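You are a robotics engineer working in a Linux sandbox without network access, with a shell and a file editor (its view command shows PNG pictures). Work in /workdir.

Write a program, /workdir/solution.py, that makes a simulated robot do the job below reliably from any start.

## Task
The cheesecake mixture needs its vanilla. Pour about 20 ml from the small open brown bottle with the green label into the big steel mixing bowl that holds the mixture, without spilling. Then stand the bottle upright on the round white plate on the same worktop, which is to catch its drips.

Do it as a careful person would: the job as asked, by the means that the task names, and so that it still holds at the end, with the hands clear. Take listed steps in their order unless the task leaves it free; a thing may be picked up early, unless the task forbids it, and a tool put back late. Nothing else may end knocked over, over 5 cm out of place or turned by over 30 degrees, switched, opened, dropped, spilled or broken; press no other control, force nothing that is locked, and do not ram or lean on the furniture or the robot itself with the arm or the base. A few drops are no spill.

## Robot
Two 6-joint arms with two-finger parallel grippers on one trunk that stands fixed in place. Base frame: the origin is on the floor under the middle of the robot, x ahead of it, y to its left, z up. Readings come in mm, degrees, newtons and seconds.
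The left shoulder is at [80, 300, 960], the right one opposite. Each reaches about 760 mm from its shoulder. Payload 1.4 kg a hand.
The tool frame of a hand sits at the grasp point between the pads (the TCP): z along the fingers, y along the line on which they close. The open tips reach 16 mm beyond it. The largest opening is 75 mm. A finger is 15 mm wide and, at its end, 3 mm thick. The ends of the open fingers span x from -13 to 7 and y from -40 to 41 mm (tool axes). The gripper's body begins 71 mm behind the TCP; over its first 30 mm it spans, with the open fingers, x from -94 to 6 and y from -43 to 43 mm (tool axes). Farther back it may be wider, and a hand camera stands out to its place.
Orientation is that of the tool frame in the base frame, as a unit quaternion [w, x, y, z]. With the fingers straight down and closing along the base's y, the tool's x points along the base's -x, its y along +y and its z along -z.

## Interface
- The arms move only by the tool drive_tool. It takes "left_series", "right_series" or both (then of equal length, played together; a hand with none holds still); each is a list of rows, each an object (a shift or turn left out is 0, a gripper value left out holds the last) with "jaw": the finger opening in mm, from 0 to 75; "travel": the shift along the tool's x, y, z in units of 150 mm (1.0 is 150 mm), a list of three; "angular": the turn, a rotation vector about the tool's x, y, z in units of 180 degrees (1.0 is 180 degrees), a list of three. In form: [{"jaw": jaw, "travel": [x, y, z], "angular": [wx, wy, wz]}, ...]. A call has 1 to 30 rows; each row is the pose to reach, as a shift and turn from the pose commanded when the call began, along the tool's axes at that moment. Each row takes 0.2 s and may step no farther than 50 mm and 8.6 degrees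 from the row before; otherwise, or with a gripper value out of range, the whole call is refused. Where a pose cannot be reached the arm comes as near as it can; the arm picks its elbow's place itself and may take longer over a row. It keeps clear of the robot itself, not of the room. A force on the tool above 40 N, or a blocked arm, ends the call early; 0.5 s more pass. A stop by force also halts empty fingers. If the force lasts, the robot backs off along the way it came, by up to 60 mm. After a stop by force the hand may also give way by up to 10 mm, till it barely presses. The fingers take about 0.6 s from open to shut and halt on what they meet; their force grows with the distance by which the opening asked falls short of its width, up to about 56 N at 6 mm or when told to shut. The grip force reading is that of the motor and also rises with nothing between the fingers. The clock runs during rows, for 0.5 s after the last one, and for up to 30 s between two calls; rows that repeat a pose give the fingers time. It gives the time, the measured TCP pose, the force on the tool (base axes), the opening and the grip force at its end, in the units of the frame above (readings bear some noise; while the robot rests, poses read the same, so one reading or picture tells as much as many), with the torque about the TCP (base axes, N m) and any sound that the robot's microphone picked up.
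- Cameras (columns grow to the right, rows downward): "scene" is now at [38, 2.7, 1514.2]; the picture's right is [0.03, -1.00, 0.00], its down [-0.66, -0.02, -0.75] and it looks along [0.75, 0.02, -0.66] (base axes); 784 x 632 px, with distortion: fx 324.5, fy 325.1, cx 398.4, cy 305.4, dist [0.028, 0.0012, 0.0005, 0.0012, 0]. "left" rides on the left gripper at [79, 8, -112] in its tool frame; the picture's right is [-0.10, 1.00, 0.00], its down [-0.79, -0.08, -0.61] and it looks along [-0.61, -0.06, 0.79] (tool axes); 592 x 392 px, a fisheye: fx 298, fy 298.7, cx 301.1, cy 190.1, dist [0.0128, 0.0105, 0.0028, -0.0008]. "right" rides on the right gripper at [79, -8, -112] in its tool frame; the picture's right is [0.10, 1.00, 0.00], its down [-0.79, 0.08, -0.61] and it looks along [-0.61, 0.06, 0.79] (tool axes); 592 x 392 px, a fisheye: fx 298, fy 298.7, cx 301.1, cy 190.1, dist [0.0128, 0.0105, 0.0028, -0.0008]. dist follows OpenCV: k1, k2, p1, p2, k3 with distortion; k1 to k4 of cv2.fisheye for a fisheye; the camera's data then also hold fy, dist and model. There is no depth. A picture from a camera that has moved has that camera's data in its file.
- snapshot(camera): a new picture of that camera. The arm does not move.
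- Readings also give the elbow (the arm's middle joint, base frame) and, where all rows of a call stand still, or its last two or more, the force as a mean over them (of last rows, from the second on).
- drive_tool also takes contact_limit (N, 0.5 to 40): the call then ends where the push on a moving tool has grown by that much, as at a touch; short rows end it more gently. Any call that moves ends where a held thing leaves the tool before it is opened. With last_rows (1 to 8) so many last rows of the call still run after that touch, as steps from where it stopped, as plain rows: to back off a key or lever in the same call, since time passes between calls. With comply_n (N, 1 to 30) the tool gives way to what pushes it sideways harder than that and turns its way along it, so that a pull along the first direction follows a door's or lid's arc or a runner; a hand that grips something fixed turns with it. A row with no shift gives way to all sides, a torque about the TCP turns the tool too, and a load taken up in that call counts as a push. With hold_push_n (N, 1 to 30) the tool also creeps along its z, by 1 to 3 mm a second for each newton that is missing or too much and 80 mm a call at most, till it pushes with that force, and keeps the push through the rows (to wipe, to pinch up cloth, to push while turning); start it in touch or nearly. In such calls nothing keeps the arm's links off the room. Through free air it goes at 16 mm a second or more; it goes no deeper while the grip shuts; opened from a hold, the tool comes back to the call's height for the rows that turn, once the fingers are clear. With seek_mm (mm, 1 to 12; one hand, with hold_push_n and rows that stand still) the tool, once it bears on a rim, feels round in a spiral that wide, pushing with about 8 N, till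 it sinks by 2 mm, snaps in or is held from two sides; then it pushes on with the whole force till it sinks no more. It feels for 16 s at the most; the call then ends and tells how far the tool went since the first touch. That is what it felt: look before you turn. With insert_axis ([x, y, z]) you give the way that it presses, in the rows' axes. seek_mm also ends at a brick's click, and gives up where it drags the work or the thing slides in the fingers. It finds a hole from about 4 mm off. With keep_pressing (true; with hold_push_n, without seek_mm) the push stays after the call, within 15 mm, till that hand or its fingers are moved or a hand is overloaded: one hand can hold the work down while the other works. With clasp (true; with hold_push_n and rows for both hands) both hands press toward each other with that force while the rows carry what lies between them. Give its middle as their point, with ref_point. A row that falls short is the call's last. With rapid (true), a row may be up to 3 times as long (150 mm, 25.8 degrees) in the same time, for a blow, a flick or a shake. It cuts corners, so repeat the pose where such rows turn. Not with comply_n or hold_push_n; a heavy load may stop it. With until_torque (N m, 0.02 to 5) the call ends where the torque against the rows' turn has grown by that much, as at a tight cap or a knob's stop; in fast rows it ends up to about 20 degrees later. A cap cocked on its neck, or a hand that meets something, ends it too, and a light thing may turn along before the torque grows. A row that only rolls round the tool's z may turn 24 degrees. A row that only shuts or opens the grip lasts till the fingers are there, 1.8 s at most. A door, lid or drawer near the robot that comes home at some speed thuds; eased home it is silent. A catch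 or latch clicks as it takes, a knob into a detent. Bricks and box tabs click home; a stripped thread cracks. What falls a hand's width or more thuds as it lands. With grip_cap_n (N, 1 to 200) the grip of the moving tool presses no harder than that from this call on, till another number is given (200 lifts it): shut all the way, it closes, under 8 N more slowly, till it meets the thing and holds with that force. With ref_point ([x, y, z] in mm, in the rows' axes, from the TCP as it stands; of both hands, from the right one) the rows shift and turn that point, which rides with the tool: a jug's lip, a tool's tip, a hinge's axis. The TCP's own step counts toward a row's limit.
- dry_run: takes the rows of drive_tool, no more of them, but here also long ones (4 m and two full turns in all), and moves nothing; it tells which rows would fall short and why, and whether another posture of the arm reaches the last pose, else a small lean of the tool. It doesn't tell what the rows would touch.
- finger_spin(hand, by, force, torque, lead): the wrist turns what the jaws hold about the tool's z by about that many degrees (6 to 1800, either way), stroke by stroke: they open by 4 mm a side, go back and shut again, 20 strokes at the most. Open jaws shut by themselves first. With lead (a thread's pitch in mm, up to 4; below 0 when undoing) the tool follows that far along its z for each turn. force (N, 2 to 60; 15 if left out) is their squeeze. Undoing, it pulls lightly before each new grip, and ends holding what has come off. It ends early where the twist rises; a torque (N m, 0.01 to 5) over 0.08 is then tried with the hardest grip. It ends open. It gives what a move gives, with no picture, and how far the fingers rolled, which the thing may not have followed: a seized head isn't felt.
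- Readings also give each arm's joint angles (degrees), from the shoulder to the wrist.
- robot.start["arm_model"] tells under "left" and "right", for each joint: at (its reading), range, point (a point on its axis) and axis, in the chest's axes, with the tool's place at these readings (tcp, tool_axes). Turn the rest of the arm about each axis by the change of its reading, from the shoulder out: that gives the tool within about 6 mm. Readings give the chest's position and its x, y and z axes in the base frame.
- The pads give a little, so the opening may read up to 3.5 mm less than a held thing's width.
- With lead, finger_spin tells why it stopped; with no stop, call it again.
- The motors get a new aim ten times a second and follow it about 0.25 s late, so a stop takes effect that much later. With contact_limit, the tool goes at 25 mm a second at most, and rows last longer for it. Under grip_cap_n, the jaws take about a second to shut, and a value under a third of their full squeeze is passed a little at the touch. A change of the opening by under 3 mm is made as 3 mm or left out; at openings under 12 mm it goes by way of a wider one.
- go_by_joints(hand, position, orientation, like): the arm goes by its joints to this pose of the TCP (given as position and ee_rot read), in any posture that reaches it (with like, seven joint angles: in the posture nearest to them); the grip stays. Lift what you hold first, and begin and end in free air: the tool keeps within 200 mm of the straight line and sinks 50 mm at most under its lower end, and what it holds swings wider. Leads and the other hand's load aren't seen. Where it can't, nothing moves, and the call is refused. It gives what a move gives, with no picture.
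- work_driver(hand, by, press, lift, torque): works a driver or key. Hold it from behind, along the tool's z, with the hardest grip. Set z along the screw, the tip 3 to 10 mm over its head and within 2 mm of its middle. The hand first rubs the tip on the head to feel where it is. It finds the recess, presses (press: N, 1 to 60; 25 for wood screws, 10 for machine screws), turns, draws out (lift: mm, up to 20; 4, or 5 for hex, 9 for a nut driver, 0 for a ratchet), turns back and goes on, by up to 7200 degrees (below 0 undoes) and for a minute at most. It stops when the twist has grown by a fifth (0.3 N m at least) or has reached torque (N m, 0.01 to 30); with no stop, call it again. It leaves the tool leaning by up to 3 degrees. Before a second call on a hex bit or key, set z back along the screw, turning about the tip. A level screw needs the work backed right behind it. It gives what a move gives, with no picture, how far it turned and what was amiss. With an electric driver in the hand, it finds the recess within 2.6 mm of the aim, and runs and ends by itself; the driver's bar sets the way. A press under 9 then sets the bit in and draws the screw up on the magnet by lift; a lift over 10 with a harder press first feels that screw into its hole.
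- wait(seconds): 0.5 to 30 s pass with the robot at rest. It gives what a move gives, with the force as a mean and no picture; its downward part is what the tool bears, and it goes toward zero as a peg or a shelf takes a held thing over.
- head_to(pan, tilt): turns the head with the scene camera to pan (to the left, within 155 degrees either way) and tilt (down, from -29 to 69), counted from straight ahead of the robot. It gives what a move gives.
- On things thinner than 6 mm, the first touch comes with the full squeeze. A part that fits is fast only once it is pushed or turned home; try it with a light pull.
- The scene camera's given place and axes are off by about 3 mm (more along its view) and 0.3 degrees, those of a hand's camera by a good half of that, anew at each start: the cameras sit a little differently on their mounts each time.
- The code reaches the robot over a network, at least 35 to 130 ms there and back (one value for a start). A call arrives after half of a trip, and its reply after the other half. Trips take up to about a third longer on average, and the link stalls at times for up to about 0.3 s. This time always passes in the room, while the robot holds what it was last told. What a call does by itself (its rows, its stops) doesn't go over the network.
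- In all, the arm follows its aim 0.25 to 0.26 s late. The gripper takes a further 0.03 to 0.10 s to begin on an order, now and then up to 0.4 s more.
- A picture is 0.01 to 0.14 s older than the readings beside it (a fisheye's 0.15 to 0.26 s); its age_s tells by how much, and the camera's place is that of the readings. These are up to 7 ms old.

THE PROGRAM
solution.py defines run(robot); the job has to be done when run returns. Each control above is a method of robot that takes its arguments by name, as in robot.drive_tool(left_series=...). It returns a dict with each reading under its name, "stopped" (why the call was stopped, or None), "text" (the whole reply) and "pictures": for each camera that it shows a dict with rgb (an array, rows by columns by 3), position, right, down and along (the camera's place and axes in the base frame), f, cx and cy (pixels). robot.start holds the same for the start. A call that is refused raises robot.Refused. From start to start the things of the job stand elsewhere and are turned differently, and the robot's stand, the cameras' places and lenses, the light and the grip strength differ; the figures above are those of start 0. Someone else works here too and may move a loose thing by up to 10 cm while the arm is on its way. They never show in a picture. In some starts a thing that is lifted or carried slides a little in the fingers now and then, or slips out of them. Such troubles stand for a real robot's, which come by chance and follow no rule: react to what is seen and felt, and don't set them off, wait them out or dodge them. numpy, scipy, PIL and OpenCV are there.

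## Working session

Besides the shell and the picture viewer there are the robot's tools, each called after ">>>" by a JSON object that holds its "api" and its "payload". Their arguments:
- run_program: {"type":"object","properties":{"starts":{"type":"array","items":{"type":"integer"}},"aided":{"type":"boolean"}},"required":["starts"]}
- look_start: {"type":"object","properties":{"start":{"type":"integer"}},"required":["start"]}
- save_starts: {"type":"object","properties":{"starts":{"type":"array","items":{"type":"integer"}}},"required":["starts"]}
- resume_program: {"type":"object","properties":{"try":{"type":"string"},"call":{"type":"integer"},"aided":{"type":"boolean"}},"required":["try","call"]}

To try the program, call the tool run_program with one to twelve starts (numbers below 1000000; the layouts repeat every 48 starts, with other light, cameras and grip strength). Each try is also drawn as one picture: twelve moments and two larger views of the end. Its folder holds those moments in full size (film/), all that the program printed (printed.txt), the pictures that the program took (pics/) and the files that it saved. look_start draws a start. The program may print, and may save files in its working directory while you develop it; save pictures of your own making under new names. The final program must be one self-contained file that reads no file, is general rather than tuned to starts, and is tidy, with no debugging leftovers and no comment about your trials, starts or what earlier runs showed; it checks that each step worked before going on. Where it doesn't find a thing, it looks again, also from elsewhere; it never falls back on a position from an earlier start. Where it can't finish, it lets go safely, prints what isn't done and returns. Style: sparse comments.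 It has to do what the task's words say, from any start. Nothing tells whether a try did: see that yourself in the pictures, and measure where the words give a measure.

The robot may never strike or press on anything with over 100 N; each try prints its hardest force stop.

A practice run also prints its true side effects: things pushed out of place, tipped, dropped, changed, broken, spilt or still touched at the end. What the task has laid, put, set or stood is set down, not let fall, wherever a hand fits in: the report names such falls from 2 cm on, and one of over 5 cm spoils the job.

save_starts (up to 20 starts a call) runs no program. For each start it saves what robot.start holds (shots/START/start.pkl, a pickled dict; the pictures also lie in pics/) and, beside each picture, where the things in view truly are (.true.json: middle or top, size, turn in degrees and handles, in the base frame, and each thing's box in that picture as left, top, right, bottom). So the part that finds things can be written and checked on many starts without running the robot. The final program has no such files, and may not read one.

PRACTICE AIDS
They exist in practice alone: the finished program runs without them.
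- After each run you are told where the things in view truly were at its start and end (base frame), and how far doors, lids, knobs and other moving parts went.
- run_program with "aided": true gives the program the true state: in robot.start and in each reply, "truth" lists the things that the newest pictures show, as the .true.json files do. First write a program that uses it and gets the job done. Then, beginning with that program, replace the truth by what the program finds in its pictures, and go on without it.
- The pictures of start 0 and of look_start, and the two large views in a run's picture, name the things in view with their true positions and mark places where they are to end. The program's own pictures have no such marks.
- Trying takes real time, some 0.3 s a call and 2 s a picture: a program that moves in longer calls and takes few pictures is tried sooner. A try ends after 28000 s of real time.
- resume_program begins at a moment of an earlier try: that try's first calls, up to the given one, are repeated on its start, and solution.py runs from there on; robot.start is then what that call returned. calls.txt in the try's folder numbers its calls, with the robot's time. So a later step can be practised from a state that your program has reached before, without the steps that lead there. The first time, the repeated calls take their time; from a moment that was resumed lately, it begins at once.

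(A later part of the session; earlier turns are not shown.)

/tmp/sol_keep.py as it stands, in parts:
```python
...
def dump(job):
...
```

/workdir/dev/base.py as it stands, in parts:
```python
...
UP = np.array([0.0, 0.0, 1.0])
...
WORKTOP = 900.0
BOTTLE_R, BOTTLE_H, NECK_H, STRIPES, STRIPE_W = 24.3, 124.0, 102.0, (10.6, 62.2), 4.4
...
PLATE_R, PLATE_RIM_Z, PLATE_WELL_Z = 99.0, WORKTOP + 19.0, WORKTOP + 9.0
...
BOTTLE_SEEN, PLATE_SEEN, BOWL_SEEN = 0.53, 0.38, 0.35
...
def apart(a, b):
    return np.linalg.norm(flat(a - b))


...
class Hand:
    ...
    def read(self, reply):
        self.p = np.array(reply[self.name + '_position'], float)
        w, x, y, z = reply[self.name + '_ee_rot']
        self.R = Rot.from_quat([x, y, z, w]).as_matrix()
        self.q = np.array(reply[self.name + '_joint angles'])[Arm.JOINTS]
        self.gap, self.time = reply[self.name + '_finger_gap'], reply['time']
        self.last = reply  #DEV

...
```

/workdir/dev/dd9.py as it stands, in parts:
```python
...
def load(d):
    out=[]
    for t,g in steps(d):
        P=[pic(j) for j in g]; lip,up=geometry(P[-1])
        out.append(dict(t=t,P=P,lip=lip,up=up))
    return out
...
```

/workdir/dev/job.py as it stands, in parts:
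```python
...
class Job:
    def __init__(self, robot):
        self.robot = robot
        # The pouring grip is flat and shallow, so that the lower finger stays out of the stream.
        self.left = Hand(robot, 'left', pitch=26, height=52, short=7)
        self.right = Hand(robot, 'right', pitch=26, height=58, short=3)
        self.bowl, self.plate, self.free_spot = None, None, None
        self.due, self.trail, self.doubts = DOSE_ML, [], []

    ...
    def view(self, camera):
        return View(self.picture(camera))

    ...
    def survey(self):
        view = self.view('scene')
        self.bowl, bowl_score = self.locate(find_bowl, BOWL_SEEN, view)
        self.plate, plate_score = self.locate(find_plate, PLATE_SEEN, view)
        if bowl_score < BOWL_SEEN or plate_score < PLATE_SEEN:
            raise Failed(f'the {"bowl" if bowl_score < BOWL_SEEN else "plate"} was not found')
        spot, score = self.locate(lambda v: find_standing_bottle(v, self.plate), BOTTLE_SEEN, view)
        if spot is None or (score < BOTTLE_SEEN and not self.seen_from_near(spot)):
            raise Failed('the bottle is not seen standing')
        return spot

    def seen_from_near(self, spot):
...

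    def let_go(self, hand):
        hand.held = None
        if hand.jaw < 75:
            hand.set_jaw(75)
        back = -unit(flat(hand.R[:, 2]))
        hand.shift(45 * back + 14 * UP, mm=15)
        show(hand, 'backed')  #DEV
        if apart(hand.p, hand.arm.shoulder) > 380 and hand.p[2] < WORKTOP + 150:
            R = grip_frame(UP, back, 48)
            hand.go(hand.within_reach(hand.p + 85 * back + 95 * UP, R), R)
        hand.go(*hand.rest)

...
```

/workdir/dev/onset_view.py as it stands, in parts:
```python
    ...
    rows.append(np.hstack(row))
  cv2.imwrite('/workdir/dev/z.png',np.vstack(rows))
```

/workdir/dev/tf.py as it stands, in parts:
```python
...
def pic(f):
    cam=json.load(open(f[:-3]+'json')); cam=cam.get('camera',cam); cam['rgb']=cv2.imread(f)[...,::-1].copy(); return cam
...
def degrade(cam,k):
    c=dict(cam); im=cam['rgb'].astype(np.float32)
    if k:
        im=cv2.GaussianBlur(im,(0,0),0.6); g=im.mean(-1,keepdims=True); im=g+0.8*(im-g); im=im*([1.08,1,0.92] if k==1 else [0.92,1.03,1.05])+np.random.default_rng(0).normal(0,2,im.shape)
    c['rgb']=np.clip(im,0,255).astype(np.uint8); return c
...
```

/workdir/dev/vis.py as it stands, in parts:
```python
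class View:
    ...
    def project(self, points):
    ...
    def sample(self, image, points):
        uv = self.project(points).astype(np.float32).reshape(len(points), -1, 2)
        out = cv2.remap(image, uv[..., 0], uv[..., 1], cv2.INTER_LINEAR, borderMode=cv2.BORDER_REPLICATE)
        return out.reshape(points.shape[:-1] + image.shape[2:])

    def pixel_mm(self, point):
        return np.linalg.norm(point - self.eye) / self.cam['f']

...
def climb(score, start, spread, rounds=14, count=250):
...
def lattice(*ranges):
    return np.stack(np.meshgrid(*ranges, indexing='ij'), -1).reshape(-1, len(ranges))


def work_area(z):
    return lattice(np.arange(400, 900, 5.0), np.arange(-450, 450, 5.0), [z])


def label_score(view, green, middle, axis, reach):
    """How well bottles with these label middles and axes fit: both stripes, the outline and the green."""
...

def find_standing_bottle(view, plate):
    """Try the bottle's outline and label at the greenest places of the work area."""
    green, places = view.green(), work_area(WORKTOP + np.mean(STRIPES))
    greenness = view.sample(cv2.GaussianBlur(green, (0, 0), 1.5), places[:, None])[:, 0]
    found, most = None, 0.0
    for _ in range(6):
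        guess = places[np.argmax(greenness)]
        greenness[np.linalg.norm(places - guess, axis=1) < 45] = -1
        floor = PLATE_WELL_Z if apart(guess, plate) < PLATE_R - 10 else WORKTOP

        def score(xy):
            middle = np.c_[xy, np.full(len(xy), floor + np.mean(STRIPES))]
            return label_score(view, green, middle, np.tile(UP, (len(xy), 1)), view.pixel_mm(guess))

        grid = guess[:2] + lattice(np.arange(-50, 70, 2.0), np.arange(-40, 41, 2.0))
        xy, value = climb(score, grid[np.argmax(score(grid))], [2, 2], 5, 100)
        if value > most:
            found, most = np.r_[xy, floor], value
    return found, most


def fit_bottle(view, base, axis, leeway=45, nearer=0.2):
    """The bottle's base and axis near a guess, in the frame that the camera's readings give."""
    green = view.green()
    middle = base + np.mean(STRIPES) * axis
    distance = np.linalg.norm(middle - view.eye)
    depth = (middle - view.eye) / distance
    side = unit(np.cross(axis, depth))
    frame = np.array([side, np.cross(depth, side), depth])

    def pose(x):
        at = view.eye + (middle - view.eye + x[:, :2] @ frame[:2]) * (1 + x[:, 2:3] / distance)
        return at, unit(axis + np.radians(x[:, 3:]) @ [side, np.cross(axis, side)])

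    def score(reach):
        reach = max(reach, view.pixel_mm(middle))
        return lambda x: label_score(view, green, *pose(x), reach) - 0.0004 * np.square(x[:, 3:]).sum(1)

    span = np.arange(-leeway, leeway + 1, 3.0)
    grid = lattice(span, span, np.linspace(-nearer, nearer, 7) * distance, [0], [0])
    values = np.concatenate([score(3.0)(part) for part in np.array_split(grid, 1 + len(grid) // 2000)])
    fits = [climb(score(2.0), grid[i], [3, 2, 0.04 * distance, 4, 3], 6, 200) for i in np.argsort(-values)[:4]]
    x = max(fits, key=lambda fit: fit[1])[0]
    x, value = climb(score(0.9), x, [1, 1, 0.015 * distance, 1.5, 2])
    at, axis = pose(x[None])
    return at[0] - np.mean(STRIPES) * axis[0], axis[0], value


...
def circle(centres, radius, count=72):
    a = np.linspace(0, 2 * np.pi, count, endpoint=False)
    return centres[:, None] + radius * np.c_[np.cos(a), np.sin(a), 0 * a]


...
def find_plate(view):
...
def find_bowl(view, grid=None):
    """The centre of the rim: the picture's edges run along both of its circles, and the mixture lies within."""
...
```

```bash
cd /workdir && cat dev/base.py; cat dev/tf.py; cat dev/build.py
```

```text
"""Pour a dose of vanilla into the mixing bowl, then stand the bottle on the plate (mm and degrees throughout)."""
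from contextlib import suppress

import cv2
import numpy as np
from scipy.spatial.transform import Rotation as Rot

UP = np.array([0.0, 0.0, 1.0])

# Shapes of the things; STRIPES are the heights of the label's two pale borders.
WORKTOP = 900.0
BOTTLE_R, BOTTLE_H, NECK_H, STRIPES, STRIPE_W = 24.3, 124.0, 102.0, (10.6, 62.2), 4.4
BOWL_R, RIM_W, RIM_Z = 142.0, 12.0, WORKTOP + 141.0
PLATE_R, PLATE_RIM_Z, PLATE_WELL_Z = 99.0, WORKTOP + 19.0, WORKTOP + 9.0

# Least scores of a sighting, by a hand camera and by the scene camera.
SURE, LIKELY = 0.95, 0.78
BOTTLE_SEEN, PLATE_SEEN, BOWL_SEEN = 0.53, 0.38, 0.35
HEAD_POSES = [(0, 42), (15, 48), (-15, 48), (0, 32)]

# The lip is held over the half of the bowl that the beaters leave free.
POUR_BEARING, LIP_OFFSET, POUR_Z = 110.0, np.array([-35.0, -62.0, 0.0]), RIM_Z + 105.0
DOSE_ML = 20.0
DRIP_ANGLE = 0.6
CARRY = 42.0


class Failed(Exception):
    """The job cannot go on."""


class Retry(Failed):
    """Something is not as expected: make the bottle safe, look again and take it anew."""


class Stopped(Retry):
    """A move was cut short."""


def unit(v):
    return np.asarray(v, float) / np.linalg.norm(v, axis=-1, keepdims=True)


def flat(v):
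    return np.array([v[0], v[1], 0.0])


def apart(a, b):
    return np.linalg.norm(flat(a - b))


def heading(deg):
    return np.array([np.cos(np.radians(deg)), np.sin(np.radians(deg)), 0.0])


def bearing(v):
    return np.degrees(np.arctan2(v[1], v[0]))


def turn(vector):
    return Rot.from_rotvec(vector).as_matrix()


def turn_of(R):
    return Rot.from_matrix(R).as_rotvec()


def turn_between(a, b):
    normal = np.cross(unit(a), unit(b))
    return turn(normal / np.sinc(angle_between(a, b) / 180))


def angle_between(a, b):
    return np.degrees(np.arccos(np.clip(unit(a) @ unit(b), -1, 1)))


def grip_frame(axis, to_hand, pitch):
    """Tool axes for a side grip on something with this axis, the fingers pitched toward its foot."""
    to_hand = unit(to_hand - (to_hand @ axis) * axis)
    c, s = np.cos(np.radians(pitch)), np.sin(np.radians(pitch))
    x, z = s * to_hand - c * axis, -c * to_hand - s * axis
    return np.array([x, np.cross(z, x), z]).T


class Arm:
    JOINTS = [0, 1, 3, 4, 5, 6]

    def __init__(self, start, name):
        m, j = start['arm_model'][name], self.JOINTS
        chest, axes = np.array(start['chest position']), np.array(start['chest axes'])
        self.at, self.range = np.array(m['at'])[j], np.array(m['range'])[j]
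        self.points = np.array(m['point'])[j] @ axes + chest
        self.axes = unit(np.array(m['axis'])[j] @ axes)
        self.tcp = np.array(m['tcp']) @ axes + chest
        self.R = Rot.from_matrix((np.array(m['tool_axes']) @ axes).T).as_matrix()
        self.shoulder = np.r_[self.points[0, :2], self.points[1, 2]]
        self.wrist = self.R.T @ (self.points[-1] - self.tcp)

    def forward(self, q):
        R, t, points, axes = np.eye(3), np.zeros(3), [], []
        for p, a, angle in zip(self.points, self.axes, np.radians(q - self.at)):
            points.append(R @ p + t)
            axes.append(R @ a)
            step = cv2.Rodrigues(a * angle)[0]
            t, R = t + R @ (p - step @ p), R @ step
        return R @ self.tcp + t, R @ self.R, np.array(points), np.array(axes)

    def solve(self, p, R, q, bend):
        low, high = self.range[:, 0] + 3, self.range[:, 1] - 3
        low[2] = bend
        q = np.clip(q, low, high)
        for _ in range(30):
            at, frame, points, axes = self.forward(q)
            miss = np.r_[p - at, 200 * cv2.Rodrigues(R @ frame.T)[0].ravel()]
            if np.linalg.norm(miss) < 0.5:
                return q
            J = np.vstack([np.cross(axes, at - points).T, 200 * axes.T])
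            step = np.degrees(np.linalg.solve(J.T @ J + 25 * np.eye(6), J.T @ miss))
            q = np.clip(q + step * min(1, 20 / np.abs(step).max()), low, high)
        return None


class Hand:
    def __init__(self, robot, name, pitch, height, short):
        self.robot, self.name = robot, name
        self.pitch, self.height, self.short = pitch, height, short
        self.arm = Arm(robot.start, name)
        self.read(robot.start)
        self.aim_p, self.aim_R = self.p, self.R
        self.jaw = float(np.clip(round(self.gap), 0, 75))
        self.held, self.width, self.offset, self.stops = None, 0.0, np.zeros(3), 0
        self.vertical, self.roll_error = UP, np.eye(3)
        ahead = unit([1, -np.sign(self.arm.shoulder[1]) * 0.15, 0])
        self.rest = flat(self.arm.shoulder) + 245 * ahead + 990 * UP, grip_frame(UP, -ahead, 66)

    def read(self, reply):
        self.p = np.array(reply[self.name + '_position'], float)
        w, x, y, z = reply[self.name + '_ee_rot']
        self.R = Rot.from_quat([x, y, z, w]).as_matrix()
        self.q = np.array(reply[self.name + '_joint angles'])[Arm.JOINTS]
        self.gap, self.time = reply[self.name + '_finger_gap'], reply['time']
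        self.last = reply  #DEV

    def reaches(self, p, R, bend=30):
        return any(self.arm.solve(p, R, q, bend) is not None for q in (self.q, self.arm.at))

    def within_reach(self, p, R, bend=35):
        inward = unit(flat(self.arm.shoulder - p))
        for d in range(0, 300, 10):
            if self.reaches(p + d * inward, R, bend):
                return p + d * inward
        raise Failed(f'the {self.name} arm cannot reach a pose on its way')

    def series(self, poses):
        rows = [{'jaw': self.jaw,
                 'travel': (self.aim_R.T @ (p - self.aim_p) / 150).tolist(),
                 'angular': (turn_of(self.aim_R.T @ R) / np.pi).tolist()} for p, R in poses]
        return {self.name + '_series': rows}

    def play(self, poses, **options):
        lead, twist = self.aim_p - self.p, self.aim_R @ self.R.T
        reply = self.robot.drive_tool(**self.series(poses), **options)
        self.read(reply)
        odd = [l for l in reply['text'].split('\n') if not l.startswith(('left', 'right', 'time', 'chest', 'head')) or 'short' in l]  #DEV
        if odd: log('ODD', odd)  #DEV
        if reply['stopped']:
            self.aim_p, self.aim_R = self.p, self.R
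        elif 'out of reach' in reply['text']:
            self.aim_p, self.aim_R = self.p + lead, twist @ self.R
        else:
            self.aim_p, self.aim_R = poses[-1]
        if self.held and self.gap < self.width - 7:
            (base, axis), self.width = self.held, self.gap
            self.held = (base - (base @ axis + NECK_H) * axis, axis) if self.gap > 12 else None
            raise Retry('the bottle slid down to its neck' if self.held else 'the bottle slipped from the fingers')
        if reply['stopped']:
            self.stops += 1
            raise (Stopped if self.stops < 5 else Failed)(f'the {self.name} arm was stopped ({reply["stopped"]})')
        return 'out of reach' not in reply['text']

    def command(self, p, R, mm=30, deg=6):
        p0, R0 = self.aim_p, self.aim_R
        w = turn_of(R @ R0.T)
        n = int(np.ceil(max(1, np.linalg.norm(p - p0) / mm, np.degrees(np.linalg.norm(w)) / deg)))
        poses = [(p0 + (p - p0) * k / n, turn(w * k / n) @ R0) for k in range(1, n + 1)]
        return all(self.play(poses[i:i + 30]) for i in range(0, n, 30))

    def shift(self, by, **pace):
        return self.command(self.aim_p + by, self.aim_R, **pace)

    def go(self, p, R, tries=1, near=4, **pace):
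        """Bring the read pose to p, R; the command leads it by the sag and friction seen so far."""
        for attempt in range(tries):
            if attempt and np.linalg.norm(p - self.p) < near and np.linalg.norm(turn_of(R @ self.R.T)) < 0.025:
                break
            self.command(p + self.aim_p - self.p, self.aim_R @ self.R.T @ R, **pace)

    def ease(self):
        """Give up the part of the lead that only served to overcome the joints' friction."""
        self.command(self.p + 0.75 * (self.aim_p - self.p), turn(0.75 * turn_of(self.aim_R @ self.R.T)) @ self.R)

    def bottle(self):
        return self.p + self.R @ self.held[0], self.R @ self.held[1]

    def foot(self):
        """Where the held bottle's base is in the room, without the error that the readings had at the grasp."""
        return self.bottle()[0] - self.offset

    def set_jaw(self, jaw, rows=3):
        self.jaw = float(jaw)
        self.play([(self.aim_p, self.aim_R)] * rows)


import sys,time,os,glob,json; sys.path.insert(0,'dev')
exec(open('dev/base.py').read()); exec(open('dev/vis.py').read())
def pic(f):
    cam=json.load(open(f[:-3]+'json')); cam=cam.get('camera',cam); cam['rgb']=cv2.imread(f)[...,::-1].copy(); return cam
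items=[]
for s in sorted(int(x) for x in os.listdir('shots')):
    f=f'shots/{s}/pics/000_scene.png'; T={x['name']:x['centre'] for x in json.load(open(f[:-3]+'true.json'))['things']}
    items.append((f's{s}',pic(f),np.array(T['vanilla extract bottle'],float)))
ends={'029_start121':(633,-213),'029_start122':(691,-229),'029_start123':(683,-118),'029_start124':(623,-166),'029_start125':(690,-173),'029_start126':(715,-227),'029_start127':(692,-217),'029_start128':(648,-169),'029_start129':(696,-160),'029_start130':(677,-103),'027_start19':(581,-79),'028_start19':(592,-83),'027_start0':(719,-163)}
for r,e in ends.items(): items.append((r,pic(sorted(glob.glob(f'runs/{r}/pics/*scene.png'))[-1]),np.array([*e,968.])))
def degrade(cam,k):
    c=dict(cam); im=cam['rgb'].astype(np.float32)
    if k:
        im=cv2.GaussianBlur(im,(0,0),0.6); g=im.mean(-1,keepdims=True); im=g+0.8*(im-g); im=im*([1.08,1,0.92] if k==1 else [0.92,1.03,1.05])+np.random.default_rng(0).normal(0,2,im.shape)
    c['rgb']=np.clip(im,0,255).astype(np.uint8); return c
from multiprocessing import Pool
def one(a):
    (n,cam,t),k=a; cv2.setNumThreads(1); v=View(degrade(cam,k)); p,sp=find_plate(v); w,sw=find_bowl(v); t0=time.process_time(); b,sb=find_standing_bottle(v,p)
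    return n,k,999 if b is None else round(apart(b,t)),round(float(sb),2),round(float(sp),2),round(float(sw),2),time.process_time()-t0
with Pool(2) as P: R=P.map(one,[(i,k) for k in (0,1,2) for i in items])
for k in (0,1,2):
    r=[x for x in R if x[1]==k]; ok=[x for x in r if x[2]<22]
    print(k,'found',len(ok),'of',len(r),'low scores',sorted(x[3] for x in ok)[:6],'plate',sorted(x[4] for x in r)[:4],'bowl',sorted(x[5] for x in r)[:3],'t',round(np.mean([x[6] for x in r]),2),'MISS',[x[:1]+x[2:4] for x in r if x[2]>=22][:8])
import sys,re
mode=sys.argv[1]
s=''.join(open(f'/workdir/dev/{f}.py').read() for f in ('base','vis','job'))
if mode=='final':
    s='\n'.join(l for l in s.split('\n') if not l.endswith('#DEV'))
else:
    s+=open('/workdir/dev/devlog.py').read()+''.join('\n'+open(f).read() for f in sys.argv[2:])
open('/workdir/solution.py','w').write(s)
compile(s,'solution.py','exec')
```

```bash
cd /workdir && cat > dev/tf2.py <<'EOF'
src=open('dev/tf.py').read().split('from multiprocessing')[0]
exec(src)
from multiprocessing import Pool
def cands(view, plate):
    green, places = view.green(), work_area(WORKTOP + np.mean(STRIPES))
    greenness = view.sample(cv2.GaussianBlur(green, (0, 0), 1.5), places[:, None])[:, 0]
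    out=[]
    for _ in range(6):
        i=np.argmax(greenness); guess = places[i]; g=greenness[i]
        greenness[np.linalg.norm(places - guess, axis=1) < 45] = -1
        floor = PLATE_WELL_Z if apart(guess, plate) < PLATE_R - 10 else WORKTOP
        def score(xy):
            middle = np.c_[xy, np.full(len(xy), floor + np.mean(STRIPES))]
            return label_score(view, green, middle, np.tile(UP, (len(xy), 1)), view.pixel_mm(guess))
        grid = guess[:2] + lattice(np.arange(-50, 70, 2.0), np.arange(-40, 41, 2.0))
        xy, value = climb(score, grid[np.argmax(score(grid))], [2, 2], 5, 100)
        out.append((np.r_[xy,floor],float(value),float(g)))
    return out
def one(a):
    (n,cam,t),k=a; cv2.setNumThreads(1); v=View(degrade(cam,k)); p,sp=find_plate(v); w,sw=find_bowl(v)
    return n,k,t,p,w,cands(v,p)
with Pool(2) as P: R=P.map(one,[(i,k) for k in (0,1,2) for i in items])
import pickle; pickle.dump(R,open('dev/cands.pkl','wb'))
for n,k,t,p,w,c in R:
    good=[x for x in c if apart(x[0],t)<22]; bad=[x for x in c if apart(x[0],t)>=22]
    bg=max([x[1] for x in good],default=0); bb=max(bad,key=lambda x:x[1],default=(t,0,0))
    if bb[1]>bg-0.08: print(n,k,'true',round(bg,2),[round(x[2],2) for x in good],'false',round(bb[1],2),'g',round(bb[2],2),bb[0].round(),'bowl d',round(apart(bb[0],w)),'plate d',round(apart(bb[0],p)),'true d',round(apart(bb[0],t)))
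EOF
time python3 dev/tf2.py
```

```text
027_start19 0 true 0.52 [0.78] false 0.49 g 0.07 [541. 322. 900.] bowl d 180 plate d 416 true d 403
029_start126 1 true 0.45 [0.51] false 0.42 g 0.1 [515. 289. 900.] bowl d 182 plate d 563 true d 553
029_start130 1 true 0 [] false 0.42 g 0.07 [503. 296. 900.] bowl d 186 plate d 440 true d 436
027_start19 1 true 0 [] false 0.47 g 0.12 [501. 298. 900.] bowl d 219 plate d 400 true d 385
028_start19 1 true 0.42 [0.54] false 0.43 g 0.09 [541. 322. 900.] bowl d 177 plate d 415 true d 408
027_start0 1 true 0.52 [0.22] false 0.54 g 0.2 [540. 331. 900.] bowl d 188 plate d 524 true d 525
s97 2 true 0.46 [0.96, 0.8] false 0.4 g 0.49 [496. 339. 900.] bowl d 208 plate d 561 true d 239
029_start126 2 true 0.48 [0.94, 0.43] false 0.5 g 0.45 [559. 368. 900.] bowl d 172 plate d 625 true d 615
029_start130 2 true 0.4 [0.53, 0.38] false 0.52 g 0.39 [557. 382. 900.] bowl d 171 plate d 504 true d 500
027_start19 2 true 0.44 [0.89] false 0.46 g 0.32 [501. 298. 900.] bowl d 219 plate d 400 true d 385
real	2m7.455s
user	3m30.309s
sys	0m39.348s
```

```bash
cd /workdir && python3 - <<'EOF'
src=open('dev/tf.py').read().split('from multiprocessing')[0]
exec(src)
import pickle
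R=pickle.load(open('dev/cands.pkl','rb'))
D={i[0]:i for i in items}
ims=[]
for n,k,t,p,w,c in R:
    if (n,k) in (('027_start19',0),('029_start130',2)):
        cam=degrade(D[n][1],k); v=View(cam); im=cam['rgb'].copy()
        for x,val,g in c:
            uv=v.project(x+36*UP).astype(int); cv2.circle(im,tuple(uv),9,(255,0,0),1); cv2.putText(im,f'{val:.2f}',tuple(uv+[8,0]),0,0.35,(255,255,0))
        ims.append(cv2.resize(im[150:450,150:600],None,fx=2,fy=2,interpolation=cv2.INTER_CUBIC))
cv2.imwrite('dev/z.png',np.vstack(ims)[...,::-1])
# the spread of true start places
P=np.array([i[2] for i in items if i[0].startswith('s')]); print(P.min(0),P.max(0))
ds=[(apart(t,w),n) for n,k,t,p,w,c in R if k==0 and n.startswith('s')]; print(sorted(ds)[:5])
EOF
```

```text
[470. -96. 962.] [667. 127. 962.]
[(np.float64(195.4828716445423), 's31'), (np.float64(204.42613076356193), 's97'), (np.float64(206.09317817934019), 's1'), (np.float64(207.86728090294181), 's49'), (np.float64(213.16162620062178), 's24')]
```

View /workdir/dev/z.png

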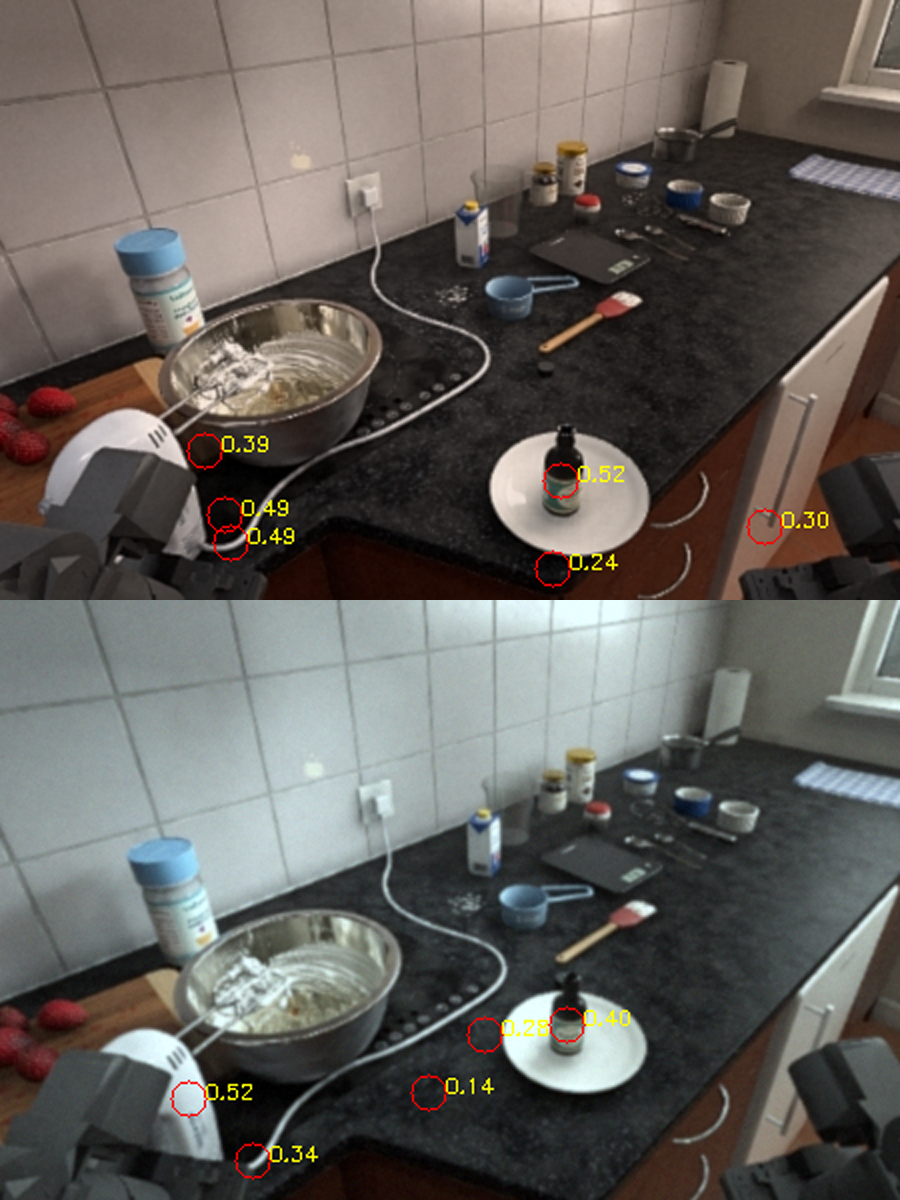

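```bash
cd /workdir && python3 - <<'EOF'
s=open('dev/vis.py').read()
a=s.index('def find_standing_bottle'); b=s.index('def fit_bottle')
new='''def find_standing_bottle(view, plate, released):
    """Try the bottle's shape at the greenest places, and favour the place where a hand has just left it."""
    green, places = view.green(), work_area(WORKTOP + np.mean(STRIPES))
    greenness = view.sample(cv2.GaussianBlur(green, (0, 0), 1.5), places[:, None])[:, 0]
    guesses = [] if released is None else [released]
    for _ in range(6):
        guesses.append(places[np.argmax(greenness)])
        greenness[np.linalg.norm(places - guesses[-1], axis=1) < 45] = -1

    def sighting(guess):
        floor = PLATE_WELL_Z if apart(guess, plate) < PLATE_R - 10 else WORKTOP

        def score(xy):
            middle = np.c_[xy, np.full(len(xy), floor + np.mean(STRIPES))]
            return label_score(view, green, middle, np.tile(UP, (len(xy), 1)), view.pixel_mm(guess))

        grid = guess[:2] + lattice(np.arange(-50, 70, 2.0), np.arange(-40, 41, 2.0))
        xy, value = climb(score, grid[np.argmax(score(grid))], [2, 2], 5, 100)
        remote = 0 if released is None else max(0, apart(guess, released) - 150)
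        return np.r_[xy, floor], value - remote / 1500

    return max(map(sighting, guesses), key=lambda fit: fit[1])


'''
open('dev/vis.py','w').write(s[:a]+new+s[b:])
s=open('dev/job.py').read()
s=s.replace("self.bowl, self.plate, self.free_spot = None, None, None","self.bowl, self.plate, self.free_spot, self.released = None, None, None, None")
s=s.replace("find_standing_bottle(v, self.plate), BOTTLE_SEEN","find_standing_bottle(v, self.plate, self.released), BOTTLE_SEEN")
s=s.replace("if spot is None or (score < BOTTLE_SEEN and not self.seen_from_near(spot)):","if score < BOTTLE_SEEN and not self.seen_from_near(spot):")
s=s.replace("""    def let_go(self, hand):
        hand.held = None
""","""    def let_go(self, hand):
        hand.held, self.released = None, hand.p
""")
open('dev/job.py','w').write(s)
s=open('dev/tf.py').read()
s=s.replace("find_standing_bottle(v,p)","find_standing_bottle(v,p,None if n.startswith('s') else t+np.array([-12,8,0]))")
open('dev/tf.py','w').write(s)
EOF
time python3 dev/tf.py; ls runs | tail -40 | tr '\n' ' '
```

```text
0 found 69 of 69 low scores [0.51, 0.52, 0.56, 0.6, 0.62, 0.62] plate [0.47, 0.5, 0.51, 0.52] bowl [0.57, 0.58, 0.58] t 0.35 MISS []
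1 found 68 of 69 low scores [0.38, 0.42, 0.45, 0.45, 0.49, 0.5] plate [0.44, 0.47, 0.47, 0.48] bowl [0.6, 0.61, 0.61] t 0.35 MISS [('027_start19', 23, 0.39)]
2 found 69 of 69 low scores [0.4, 0.44, 0.44, 0.46, 0.46, 0.48] plate [0.44, 0.47, 0.47, 0.5] bowl [0.53, 0.53, 0.54] t 0.36 MISS []
022_start5 022_start7 022_start8 023_start1 023_start12 023_start2 023_start3 023_start43 023_start5 023_start9 024_start1 025_start1 026_start1 026_start13 026_start17 026_start24 026_start35 026_start5 027_start0 027_start13 027_start19 027_start31 027_start42 027_start43 028_start14 028_start15 028_start18 028_start19 028_start21 028_start31 029_start121 029_start122 029_start123 029_start124 029_start125 029_start126 029_start127 029_start128 029_start129 029_start130 
real	1m56.475s
user	3m10.765s
sys	0m37.917s
```

```bash
cd /workdir && python3 - <<'EOF'
src=open('dev/tf.py').read().split('from multiprocessing')[0]
exec(src)
ims=[]
for r in ('022_start5','026_start13'):
    fs=sorted(glob.glob(f'runs/{r}/pics/*scene.png'))
    for f in fs[-5:]:
        cam=pic(f); v=View(cam); p,sp=find_plate(v)
        out=[find_standing_bottle(v,p,rel) for rel in (None,p,np.array([560,40,960.]))]
        print(f,p.round(),round(sp,2),[(b.round().tolist(),round(float(s),2)) for b,s in out])
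    ims.append(cv2.resize(pic(fs[-5])['rgb'][150:450,150:650],None,fx=1.6,fy=1.6))
cv2.imwrite('dev/z.png',np.vstack(ims)[...,::-1])
EOF
cat dev/mock.py | head -80; cat dev/devlog.py; cat dev/x_dump.py dev/x_fill.py
```

```text
runs/022_start5/pics/077_scene.png [ 629. -224.  909.] 0.69 [([617.0, -19.0, 900.0], 0.52), ([617.0, -19.0, 900.0], 0.49), ([617.0, -19.0, 900.0], 0.52)]
runs/022_start5/pics/079_scene.png [ 629. -224.  909.] 0.7 [([607.0, -13.0, 900.0], 0.51), ([607.0, -13.0, 900.0], 0.46), ([607.0, -13.0, 900.0], 0.51)]
runs/022_start5/pics/081_scene.png [ 629. -223.  909.] 0.74 [([606.0, -12.0, 900.0], 0.52), ([606.0, -12.0, 900.0], 0.5), ([606.0, -12.0, 900.0], 0.52)]
runs/022_start5/pics/083_scene.png [ 629. -224.  909.] 0.7 [([616.0, -19.0, 900.0], 0.52), ([616.0, -19.0, 900.0], 0.49), ([616.0, -19.0, 900.0], 0.52)]
runs/022_start5/pics/085_scene.png [ 629. -224.  909.] 0.72 [([615.0, -13.0, 900.0], 0.51), ([615.0, -13.0, 900.0], 0.46), ([615.0, -13.0, 900.0], 0.51)]
runs/026_start13/pics/349_scene.png [ 611. -139.  909.] 0.72 [([617.0, -155.0, 909.0], 0.48), ([617.0, -155.0, 909.0], 0.49), ([617.0, -155.0, 909.0], 0.45)]
runs/026_start13/pics/351_scene.png [ 609. -138.  909.] 0.73 [([612.0, -165.0, 909.0], 0.44), ([612.0, -165.0, 909.0], 0.44), ([617.0, -154.0, 909.0], 0.41)]
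runs/026_start13/pics/353_scene.png [ 611. -139.  909.] 0.73 [([618.0, -155.0, 909.0], 0.51), ([618.0, -155.0, 909.0], 0.51), ([618.0, -155.0, 909.0], 0.49)]
runs/026_start13/pics/355_scene.png [ 610. -136.  909.] 0.73 [([615.0, -160.0, 909.0], 0.43), ([615.0, -160.0, 909.0], 0.44), ([615.0, -160.0, 909.0], 0.4)]
runs/026_start13/pics/357_scene.png [ 609. -139.  909.] 0.74 [([612.0, -166.0, 909.0], 0.48), ([612.0, -166.0, 909.0], 0.48), ([612.0, -166.0, 909.0], 0.45)]
"""Kinematic mock: runs solution.py with true places instead of vision, reports clearances."""
import sys, json, pickle, numpy as np
__name__='x'
exec(open('/workdir/dev/geo.py').read())
src=open('/workdir/solution.py').read()
ES=[]
def one(s,verbose=False):
    d=pickle.load(open(f'/workdir/shots/{s}/start.pkl','rb'))
    T={x['name']:np.array(x['centre'],float) for x in json.load(open(f'/workdir/shots/{s}/pics/000_scene.true.json'))['things']}
    import os
    if os.environ.get('MOVE'):
        rng=np.random.default_rng(s+int(os.environ.get('SEED',0))*100); E0=np.array([(-400,230),(-339,130),(-230,24),(-167,-102),(-250,-373),(173,-721),(900,0),(0,900)],np.float32)+np.float32(T['steel mixing bowl'][:2])
        for _ in range(200):
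            T2={k:v.copy() for k,v in T.items()}; a=rng.uniform(0,6.28); nm=os.environ['MOVE']; T2[nm][:2]+=rng.uniform(60,100)*np.array([np.cos(a),np.sin(a)])
            b_,p_,w_=(T2[k][:2] for k in ('vanilla extract bottle','side plate','steel mixing bowl')); edge=lambda x:cv2.pointPolygonTest(E0.reshape(-1,1,2),(float(x[0]),float(x[1])),True)
            if edge(b_)>40 and edge(p_)>90 and np.linalg.norm(b_-p_)>135 and np.linalg.norm(b_-w_)>185 and np.linalg.norm(p_-w_)>260: T=T2; break
    G={}; exec(src,G); bowl=T['steel mixing bowl']; plate=T['side plate']
    W=dict(base=np.r_[T['vanilla extract bottle'][:2],900.],axis=UP,tag='start'); worst={}; notes=[]
    def note(k,v):
        if v<worst.get(k,(1e9,))[0]: worst[k]=(round(v),W['tag'])
    class R_:
        start=d
        class Refused(Exception): pass
        def __init__(s):
            s.arm={h:Arm(d,h) for h in('left','right')}; s.q={h:s.arm[h].at.copy() for h in s.arm}; s.aim={h:s.arm[h].forward(s.q[h])[:2] for h in s.arm}; s.held={h:None for h in s.arm}; s.t=0
        def reply(s,text=''):
            r=dict(time=s.t,stopped=None,text=text,pictures={})
            for h in s.arm:
                p,R=s.arm[h].forward(s.q[h])[:2]; x,y,z,w=Rot.from_matrix(R).as_quat()
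                r[h+'_position']=p;r[h+'_ee_rot']=[w,x,y,z];r[h+'_joint angles']=np.insert(s.q[h],2,0);r[h+'_finger_gap']=48 if s.held[h] else 75;r[h+'_finger_force']=0;r[h+'_force']=[0,0,0]
            return r
        def wait(s,seconds): s.t+=seconds; return s.reply()
        def drive_tool(s,**k):
            h='left' if 'left_series' in k else 'right'; p0,R0=s.aim[h]; o='right' if h=='left' else 'left'
            for row in k[h+'_series']:
                p=p0+R0@np.array(row['travel'])*150; R=R0@turn(np.array(row['angular'])*np.pi); pp=p.copy()
                if s.held[h]:
                    b=p+R@s.held[h][0]; fl=909 if np.linalg.norm((b-plate)[:2])<90 else 900
                    pp[2]+=max(0,fl-b[2])
                q=s.arm[h].solve(pp,R,s.q[h],14)
                if q is None: notes.append(('unreach',h,W['tag'])); return s.reply('out of reach')
                s.q[h]=q; s.aim[h]=p,R; s.t+=.2; p=pp
                if row['jaw']<40 and not s.held[h]: s.held[h]=R.T@(W['base']-p),R.T@W['axis']
                if row['jaw']>60: s.held[h]=None
                if s.held[h]: W['base'],W['axis']=p+R@s.held[h][0],R@s.held[h][1]
                B=body(s.arm[h],q,s.held[h]); rim,be,mx=clear(B,bowl); note('rim',rim);note('beat',be);note('mix',mx);note('elbow',q[2])
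                P=B[:,:3]-[bowl[0],bowl[1],0]; low=P[:,2]<1030
                if low.any(): note('wall',(np.hypot(P[low,0],P[low,1])-np.interp(P[low,2],[900,950,1030],[85,120,132])-B[low,3]).min())
                B0=body(s.arm[h],q); on=np.hypot(*(B0[:,:2]-plate[:2]).T)<99+B0[:,3]
                if on.any(): note('plate',(B0[on,2]-B0[on,3]).min()-919)
                E=np.array([(-400,230),(-339,130),(-230,24),(-167,-102),(-250,-373),(173,-721),(900,0),(0,900)],np.float32)+np.float32(bowl[:2])
                lowp=[b for b in B0 if b[2]-b[3]<905]
                for b in lowp: note('top',-cv2.pointPolygonTest(E.reshape(-1,1,2),(float(b[0]),float(b[1])),True)-b[3])
                O=body(s.arm[o],s.q[o]); note('arms',(np.linalg.norm(B[:,None,:3]-O[None,:,:3],axis=-1)-B[:,None,3]-O[None,:,3]).min())
                if not s.held[h] and np.linalg.norm(p-W['base']-62*UP)>110: note('bottle',(seg(B0[:,:3],W['base'],W['base']+110*UP)-B0[:,3]-24).min())
            s.t+=.5; return s.reply()
    def lg(*a):
        if verbose and a[0]!='ODD': print(*a)
    def show(h,tag): tag=tag.split(' (')[0]; W['tag']=h.name[0]+':'+' '.join(tag.split()[:2 if tag.startswith('take') else 1]); lg(tag,h.p.round(),h.q.round())
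    class V: eye=np.array([38,3,1514.])
    G.update(log=lg,show=show,View=lambda p:V,tr=lambda j:'',experiment=lambda j:None,find_bowl=lambda v:(np.r_[bowl[:2],1041],1),find_plate=lambda v:(np.r_[plate[:2],909],1),
      find_standing_bottle=lambda v,f=900:(np.r_[W["base"][:2],900. if W["base"][2]<905 else 909.],1),spot_bottle=lambda *a:(W['base'],W['axis'],1.2),fit_bottle=lambda *a:(W['base'],W['axis'],1.2))
    G['Job'].view=lambda s,c:V; G['Job'].bowl_shift=lambda s:np.zeros(3); G['print']=lambda *a: 'poured and' in a[0] or notes.append(a)
    def pour(job):
        e=next((e for e in (22,18,14,10,5) if job.left.reaches(*job.rolled(*job.pour_pose(82,e),11),55)),0); W['tag']='pour%d'%e; ES.append(e)
        for t in (80,93): job.tip(t-job.tilt()); job.due=0
        note('q7',118-job.left.q[5])
    G['Job'].pour=pour; G['experiment']=pour
    try: G['run'](R_())
    except Exception as e: notes.append(repr(e))
    lim=dict(q7=8,top=20,rim=35,beat=25,mix=-5,wall=25,plate=8,arms=40,bottle=25,elbow=30)
    bad={k:v for k,v in worst.items() if v[0]<lim[k] or verbose}; e=np.linalg.norm((W['base']-plate)[:2]).round()
    bad.pop('q7',0)
    if bad or notes or e>25: print(s,T['vanilla extract bottle'][:2].round(),plate[:2].round(),'end',e,bad,notes[:2])
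for s in (map(int,sys.argv[1:]) if sys.argv[1:] else range(48)): one(s,len(sys.argv)==2)
from collections import Counter; print(Counter(ES))


def log(*a):
    with open('log.txt', 'a') as f: print(*a, file=f)

def show(h, tag):
    e = np.degrees(turn_of(h.R @ h.aim_R.T))
    log(tag, '| t', h.time, 'p', h.p.round(0), 'err', (h.p - h.aim_p).round(0), e.round(1), 'q', h.q.round(0), 'gap', h.gap, 'Fz', h.last[h.name + '_force'][2])

def tr(job):
    t = job.truth.get('vanilla extract bottle')
    return 'TRUE', t and (t['centre'], t['tilt'], t['foot_top_z'])

def tr2(h):
    t = [x for x in h.last.get('truth', []) if 'extract' in x['name']]
    return t and (t[0]['centre'], t[0]['tilt'], t[0]['foot_top_z'][0])

class Stop(Exception):
    pass

def after_pour(job):
    pass

def dump(job):
    hand = job.left
    def frame(tilt, az, e):
        t, e, toward = np.radians(tilt), np.radians(e), heading(az)
        axis, top = UP * np.cos(t) + toward * np.sin(t), UP * np.sin(t) - toward * np.cos(t)
        return grip_frame(axis, heading(az + 90) * np.cos(e) + top * np.sin(e), 26)
    p = np.array([job.bowl[0] - 90, job.bowl[1] - 330, 1100.])
    hand.go(p, hand.R); hand.go(p, frame(105, 90, 0), deg=8)
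    job.robot.wait(seconds=8)
    hand.go(p + 100 * UP, frame(135, 100, -20), deg=8)
    hand.read(job.robot.wait(seconds=15))
    job.picture('left')
    log('dumped', tr2(hand), tr(job), hand.p.round(), angle_between(hand.bottle()[1], UP))
    raise Stop
after_pour = dump
Job.carry_to_bowl = dump
```

View /workdir/dev/z.png

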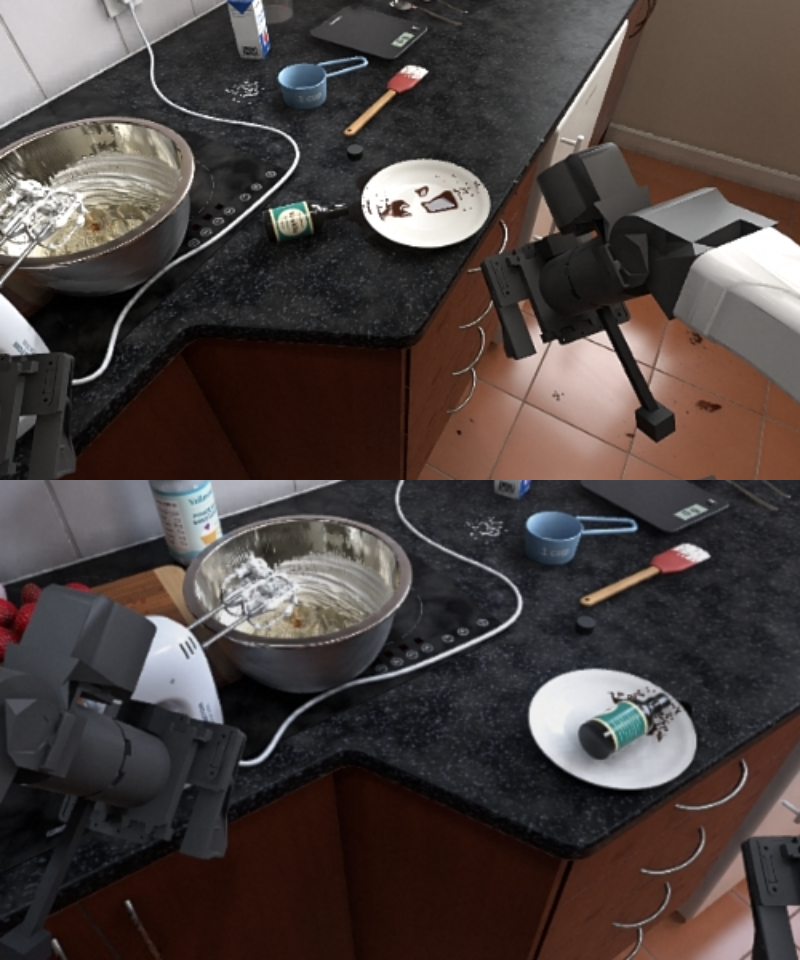

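```bash
cd /workdir && sed -i 's/^BOTTLE_SEEN, PLATE_SEEN, BOWL_SEEN = 0.53,/BOTTLE_SEEN, PLATE_SEEN, BOWL_SEEN = 0.6,/' dev/base.py && sed -i 's/find_standing_bottle=lambda v,f=900:/find_standing_bottle=lambda *a:/' dev/mock.py && python3 dev/build.py dev && time python3 dev/mock.py 2>&1 | tail -20; python3 dev/build.py final && cp solution.py dev/final_v9.py && diff dev/final_v8.py solution.py; awk 'length>120' solution.py; python3 -m pyflakes solution.py 2>&1 | head
```

```text
31 [552. 126.] [ 692. -227.] end 0.0 {'rim': (29, 'l:shut')} []
Counter({22: 41, 14: 7})
18c18
< BOTTLE_SEEN, PLATE_SEEN, BOWL_SEEN = 0.53, 0.38, 0.35
---
> BOTTLE_SEEN, PLATE_SEEN, BOWL_SEEN = 0.6, 0.38, 0.35
271a272,275
> def work_area(z):
>     return lattice(np.arange(400, 900, 5.0), np.arange(-450, 450, 5.0), [z])
> 
> 
308,310c312,319
< def within_work_area(p):
<     return 300 < p[0] < 900 and abs(p[1]) < 450
< 
---
> def find_standing_bottle(view, plate, released):
>     """Try the bottle's shape at the greenest places, and favour the place where a hand has just left it."""
>     green, places = view.green(), work_area(WORKTOP + np.mean(STRIPES))
>     greenness = view.sample(cv2.GaussianBlur(green, (0, 0), 1.5), places[:, None])[:, 0]
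>     guesses = [] if released is None else [released]
>     for _ in range(6):
>         guesses.append(places[np.argmax(greenness)])
>         greenness[np.linalg.norm(places - guesses[-1], axis=1) < 45] = -1
312,318c321
< def find_standing_bottle(view, plate):
<     green, found, most = view.green(), None, 0.0
<     for pixel, _ in green_patches(green, 8):
<         ray = view.ray(pixel)
<         guess = view.eye + ray * (WORKTOP + np.mean(STRIPES) - view.eye[2]) / min(ray[2], -0.05)
<         if not within_work_area(guess):
<             continue
---
>     def sighting(guess):
325c328
<         grid = guess[:2] + lattice(np.arange(-46, 70, 2.0), np.arange(-36, 37, 2.0))
---
>         grid = guess[:2] + lattice(np.arange(-50, 70, 2.0), np.arange(-40, 41, 2.0))
327,329c330,333
<         if value > most:
<             found, most = np.r_[xy, floor], value
<     return found, most
---
>         remote = 0 if released is None else max(0, apart(guess, released) - 150)
>         return np.r_[xy, floor], value - remote / 1500
> 
>     return max(map(sighting, guesses), key=lambda fit: fit[1])
384,387d387
< def work_area(z):
<     return lattice(np.arange(400, 900, 5.0), np.arange(-450, 450, 5.0), [z])
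< 
< 
475c475
<         self.bowl, self.plate, self.free_spot = None, None, None
---
>         self.bowl, self.plate, self.free_spot, self.released = None, None, None, None
509,510c509,510
<         spot, score = self.locate(lambda v: find_standing_bottle(v, self.plate), BOTTLE_SEEN, view)
<         if spot is None or (score < BOTTLE_SEEN and not self.seen_from_near(spot)):
---
>         spot, score = self.locate(lambda v: find_standing_bottle(v, self.plate, self.released), BOTTLE_SEEN, view)
>         if score < BOTTLE_SEEN and not self.seen_from_near(spot):
595c595
<         hand.held = None
---
>         hand.held, self.released = None, hand.p
python3.13: No module named pyflakes
real	0m14.806s
user	0m14.922s
sys	0m0.056s
```

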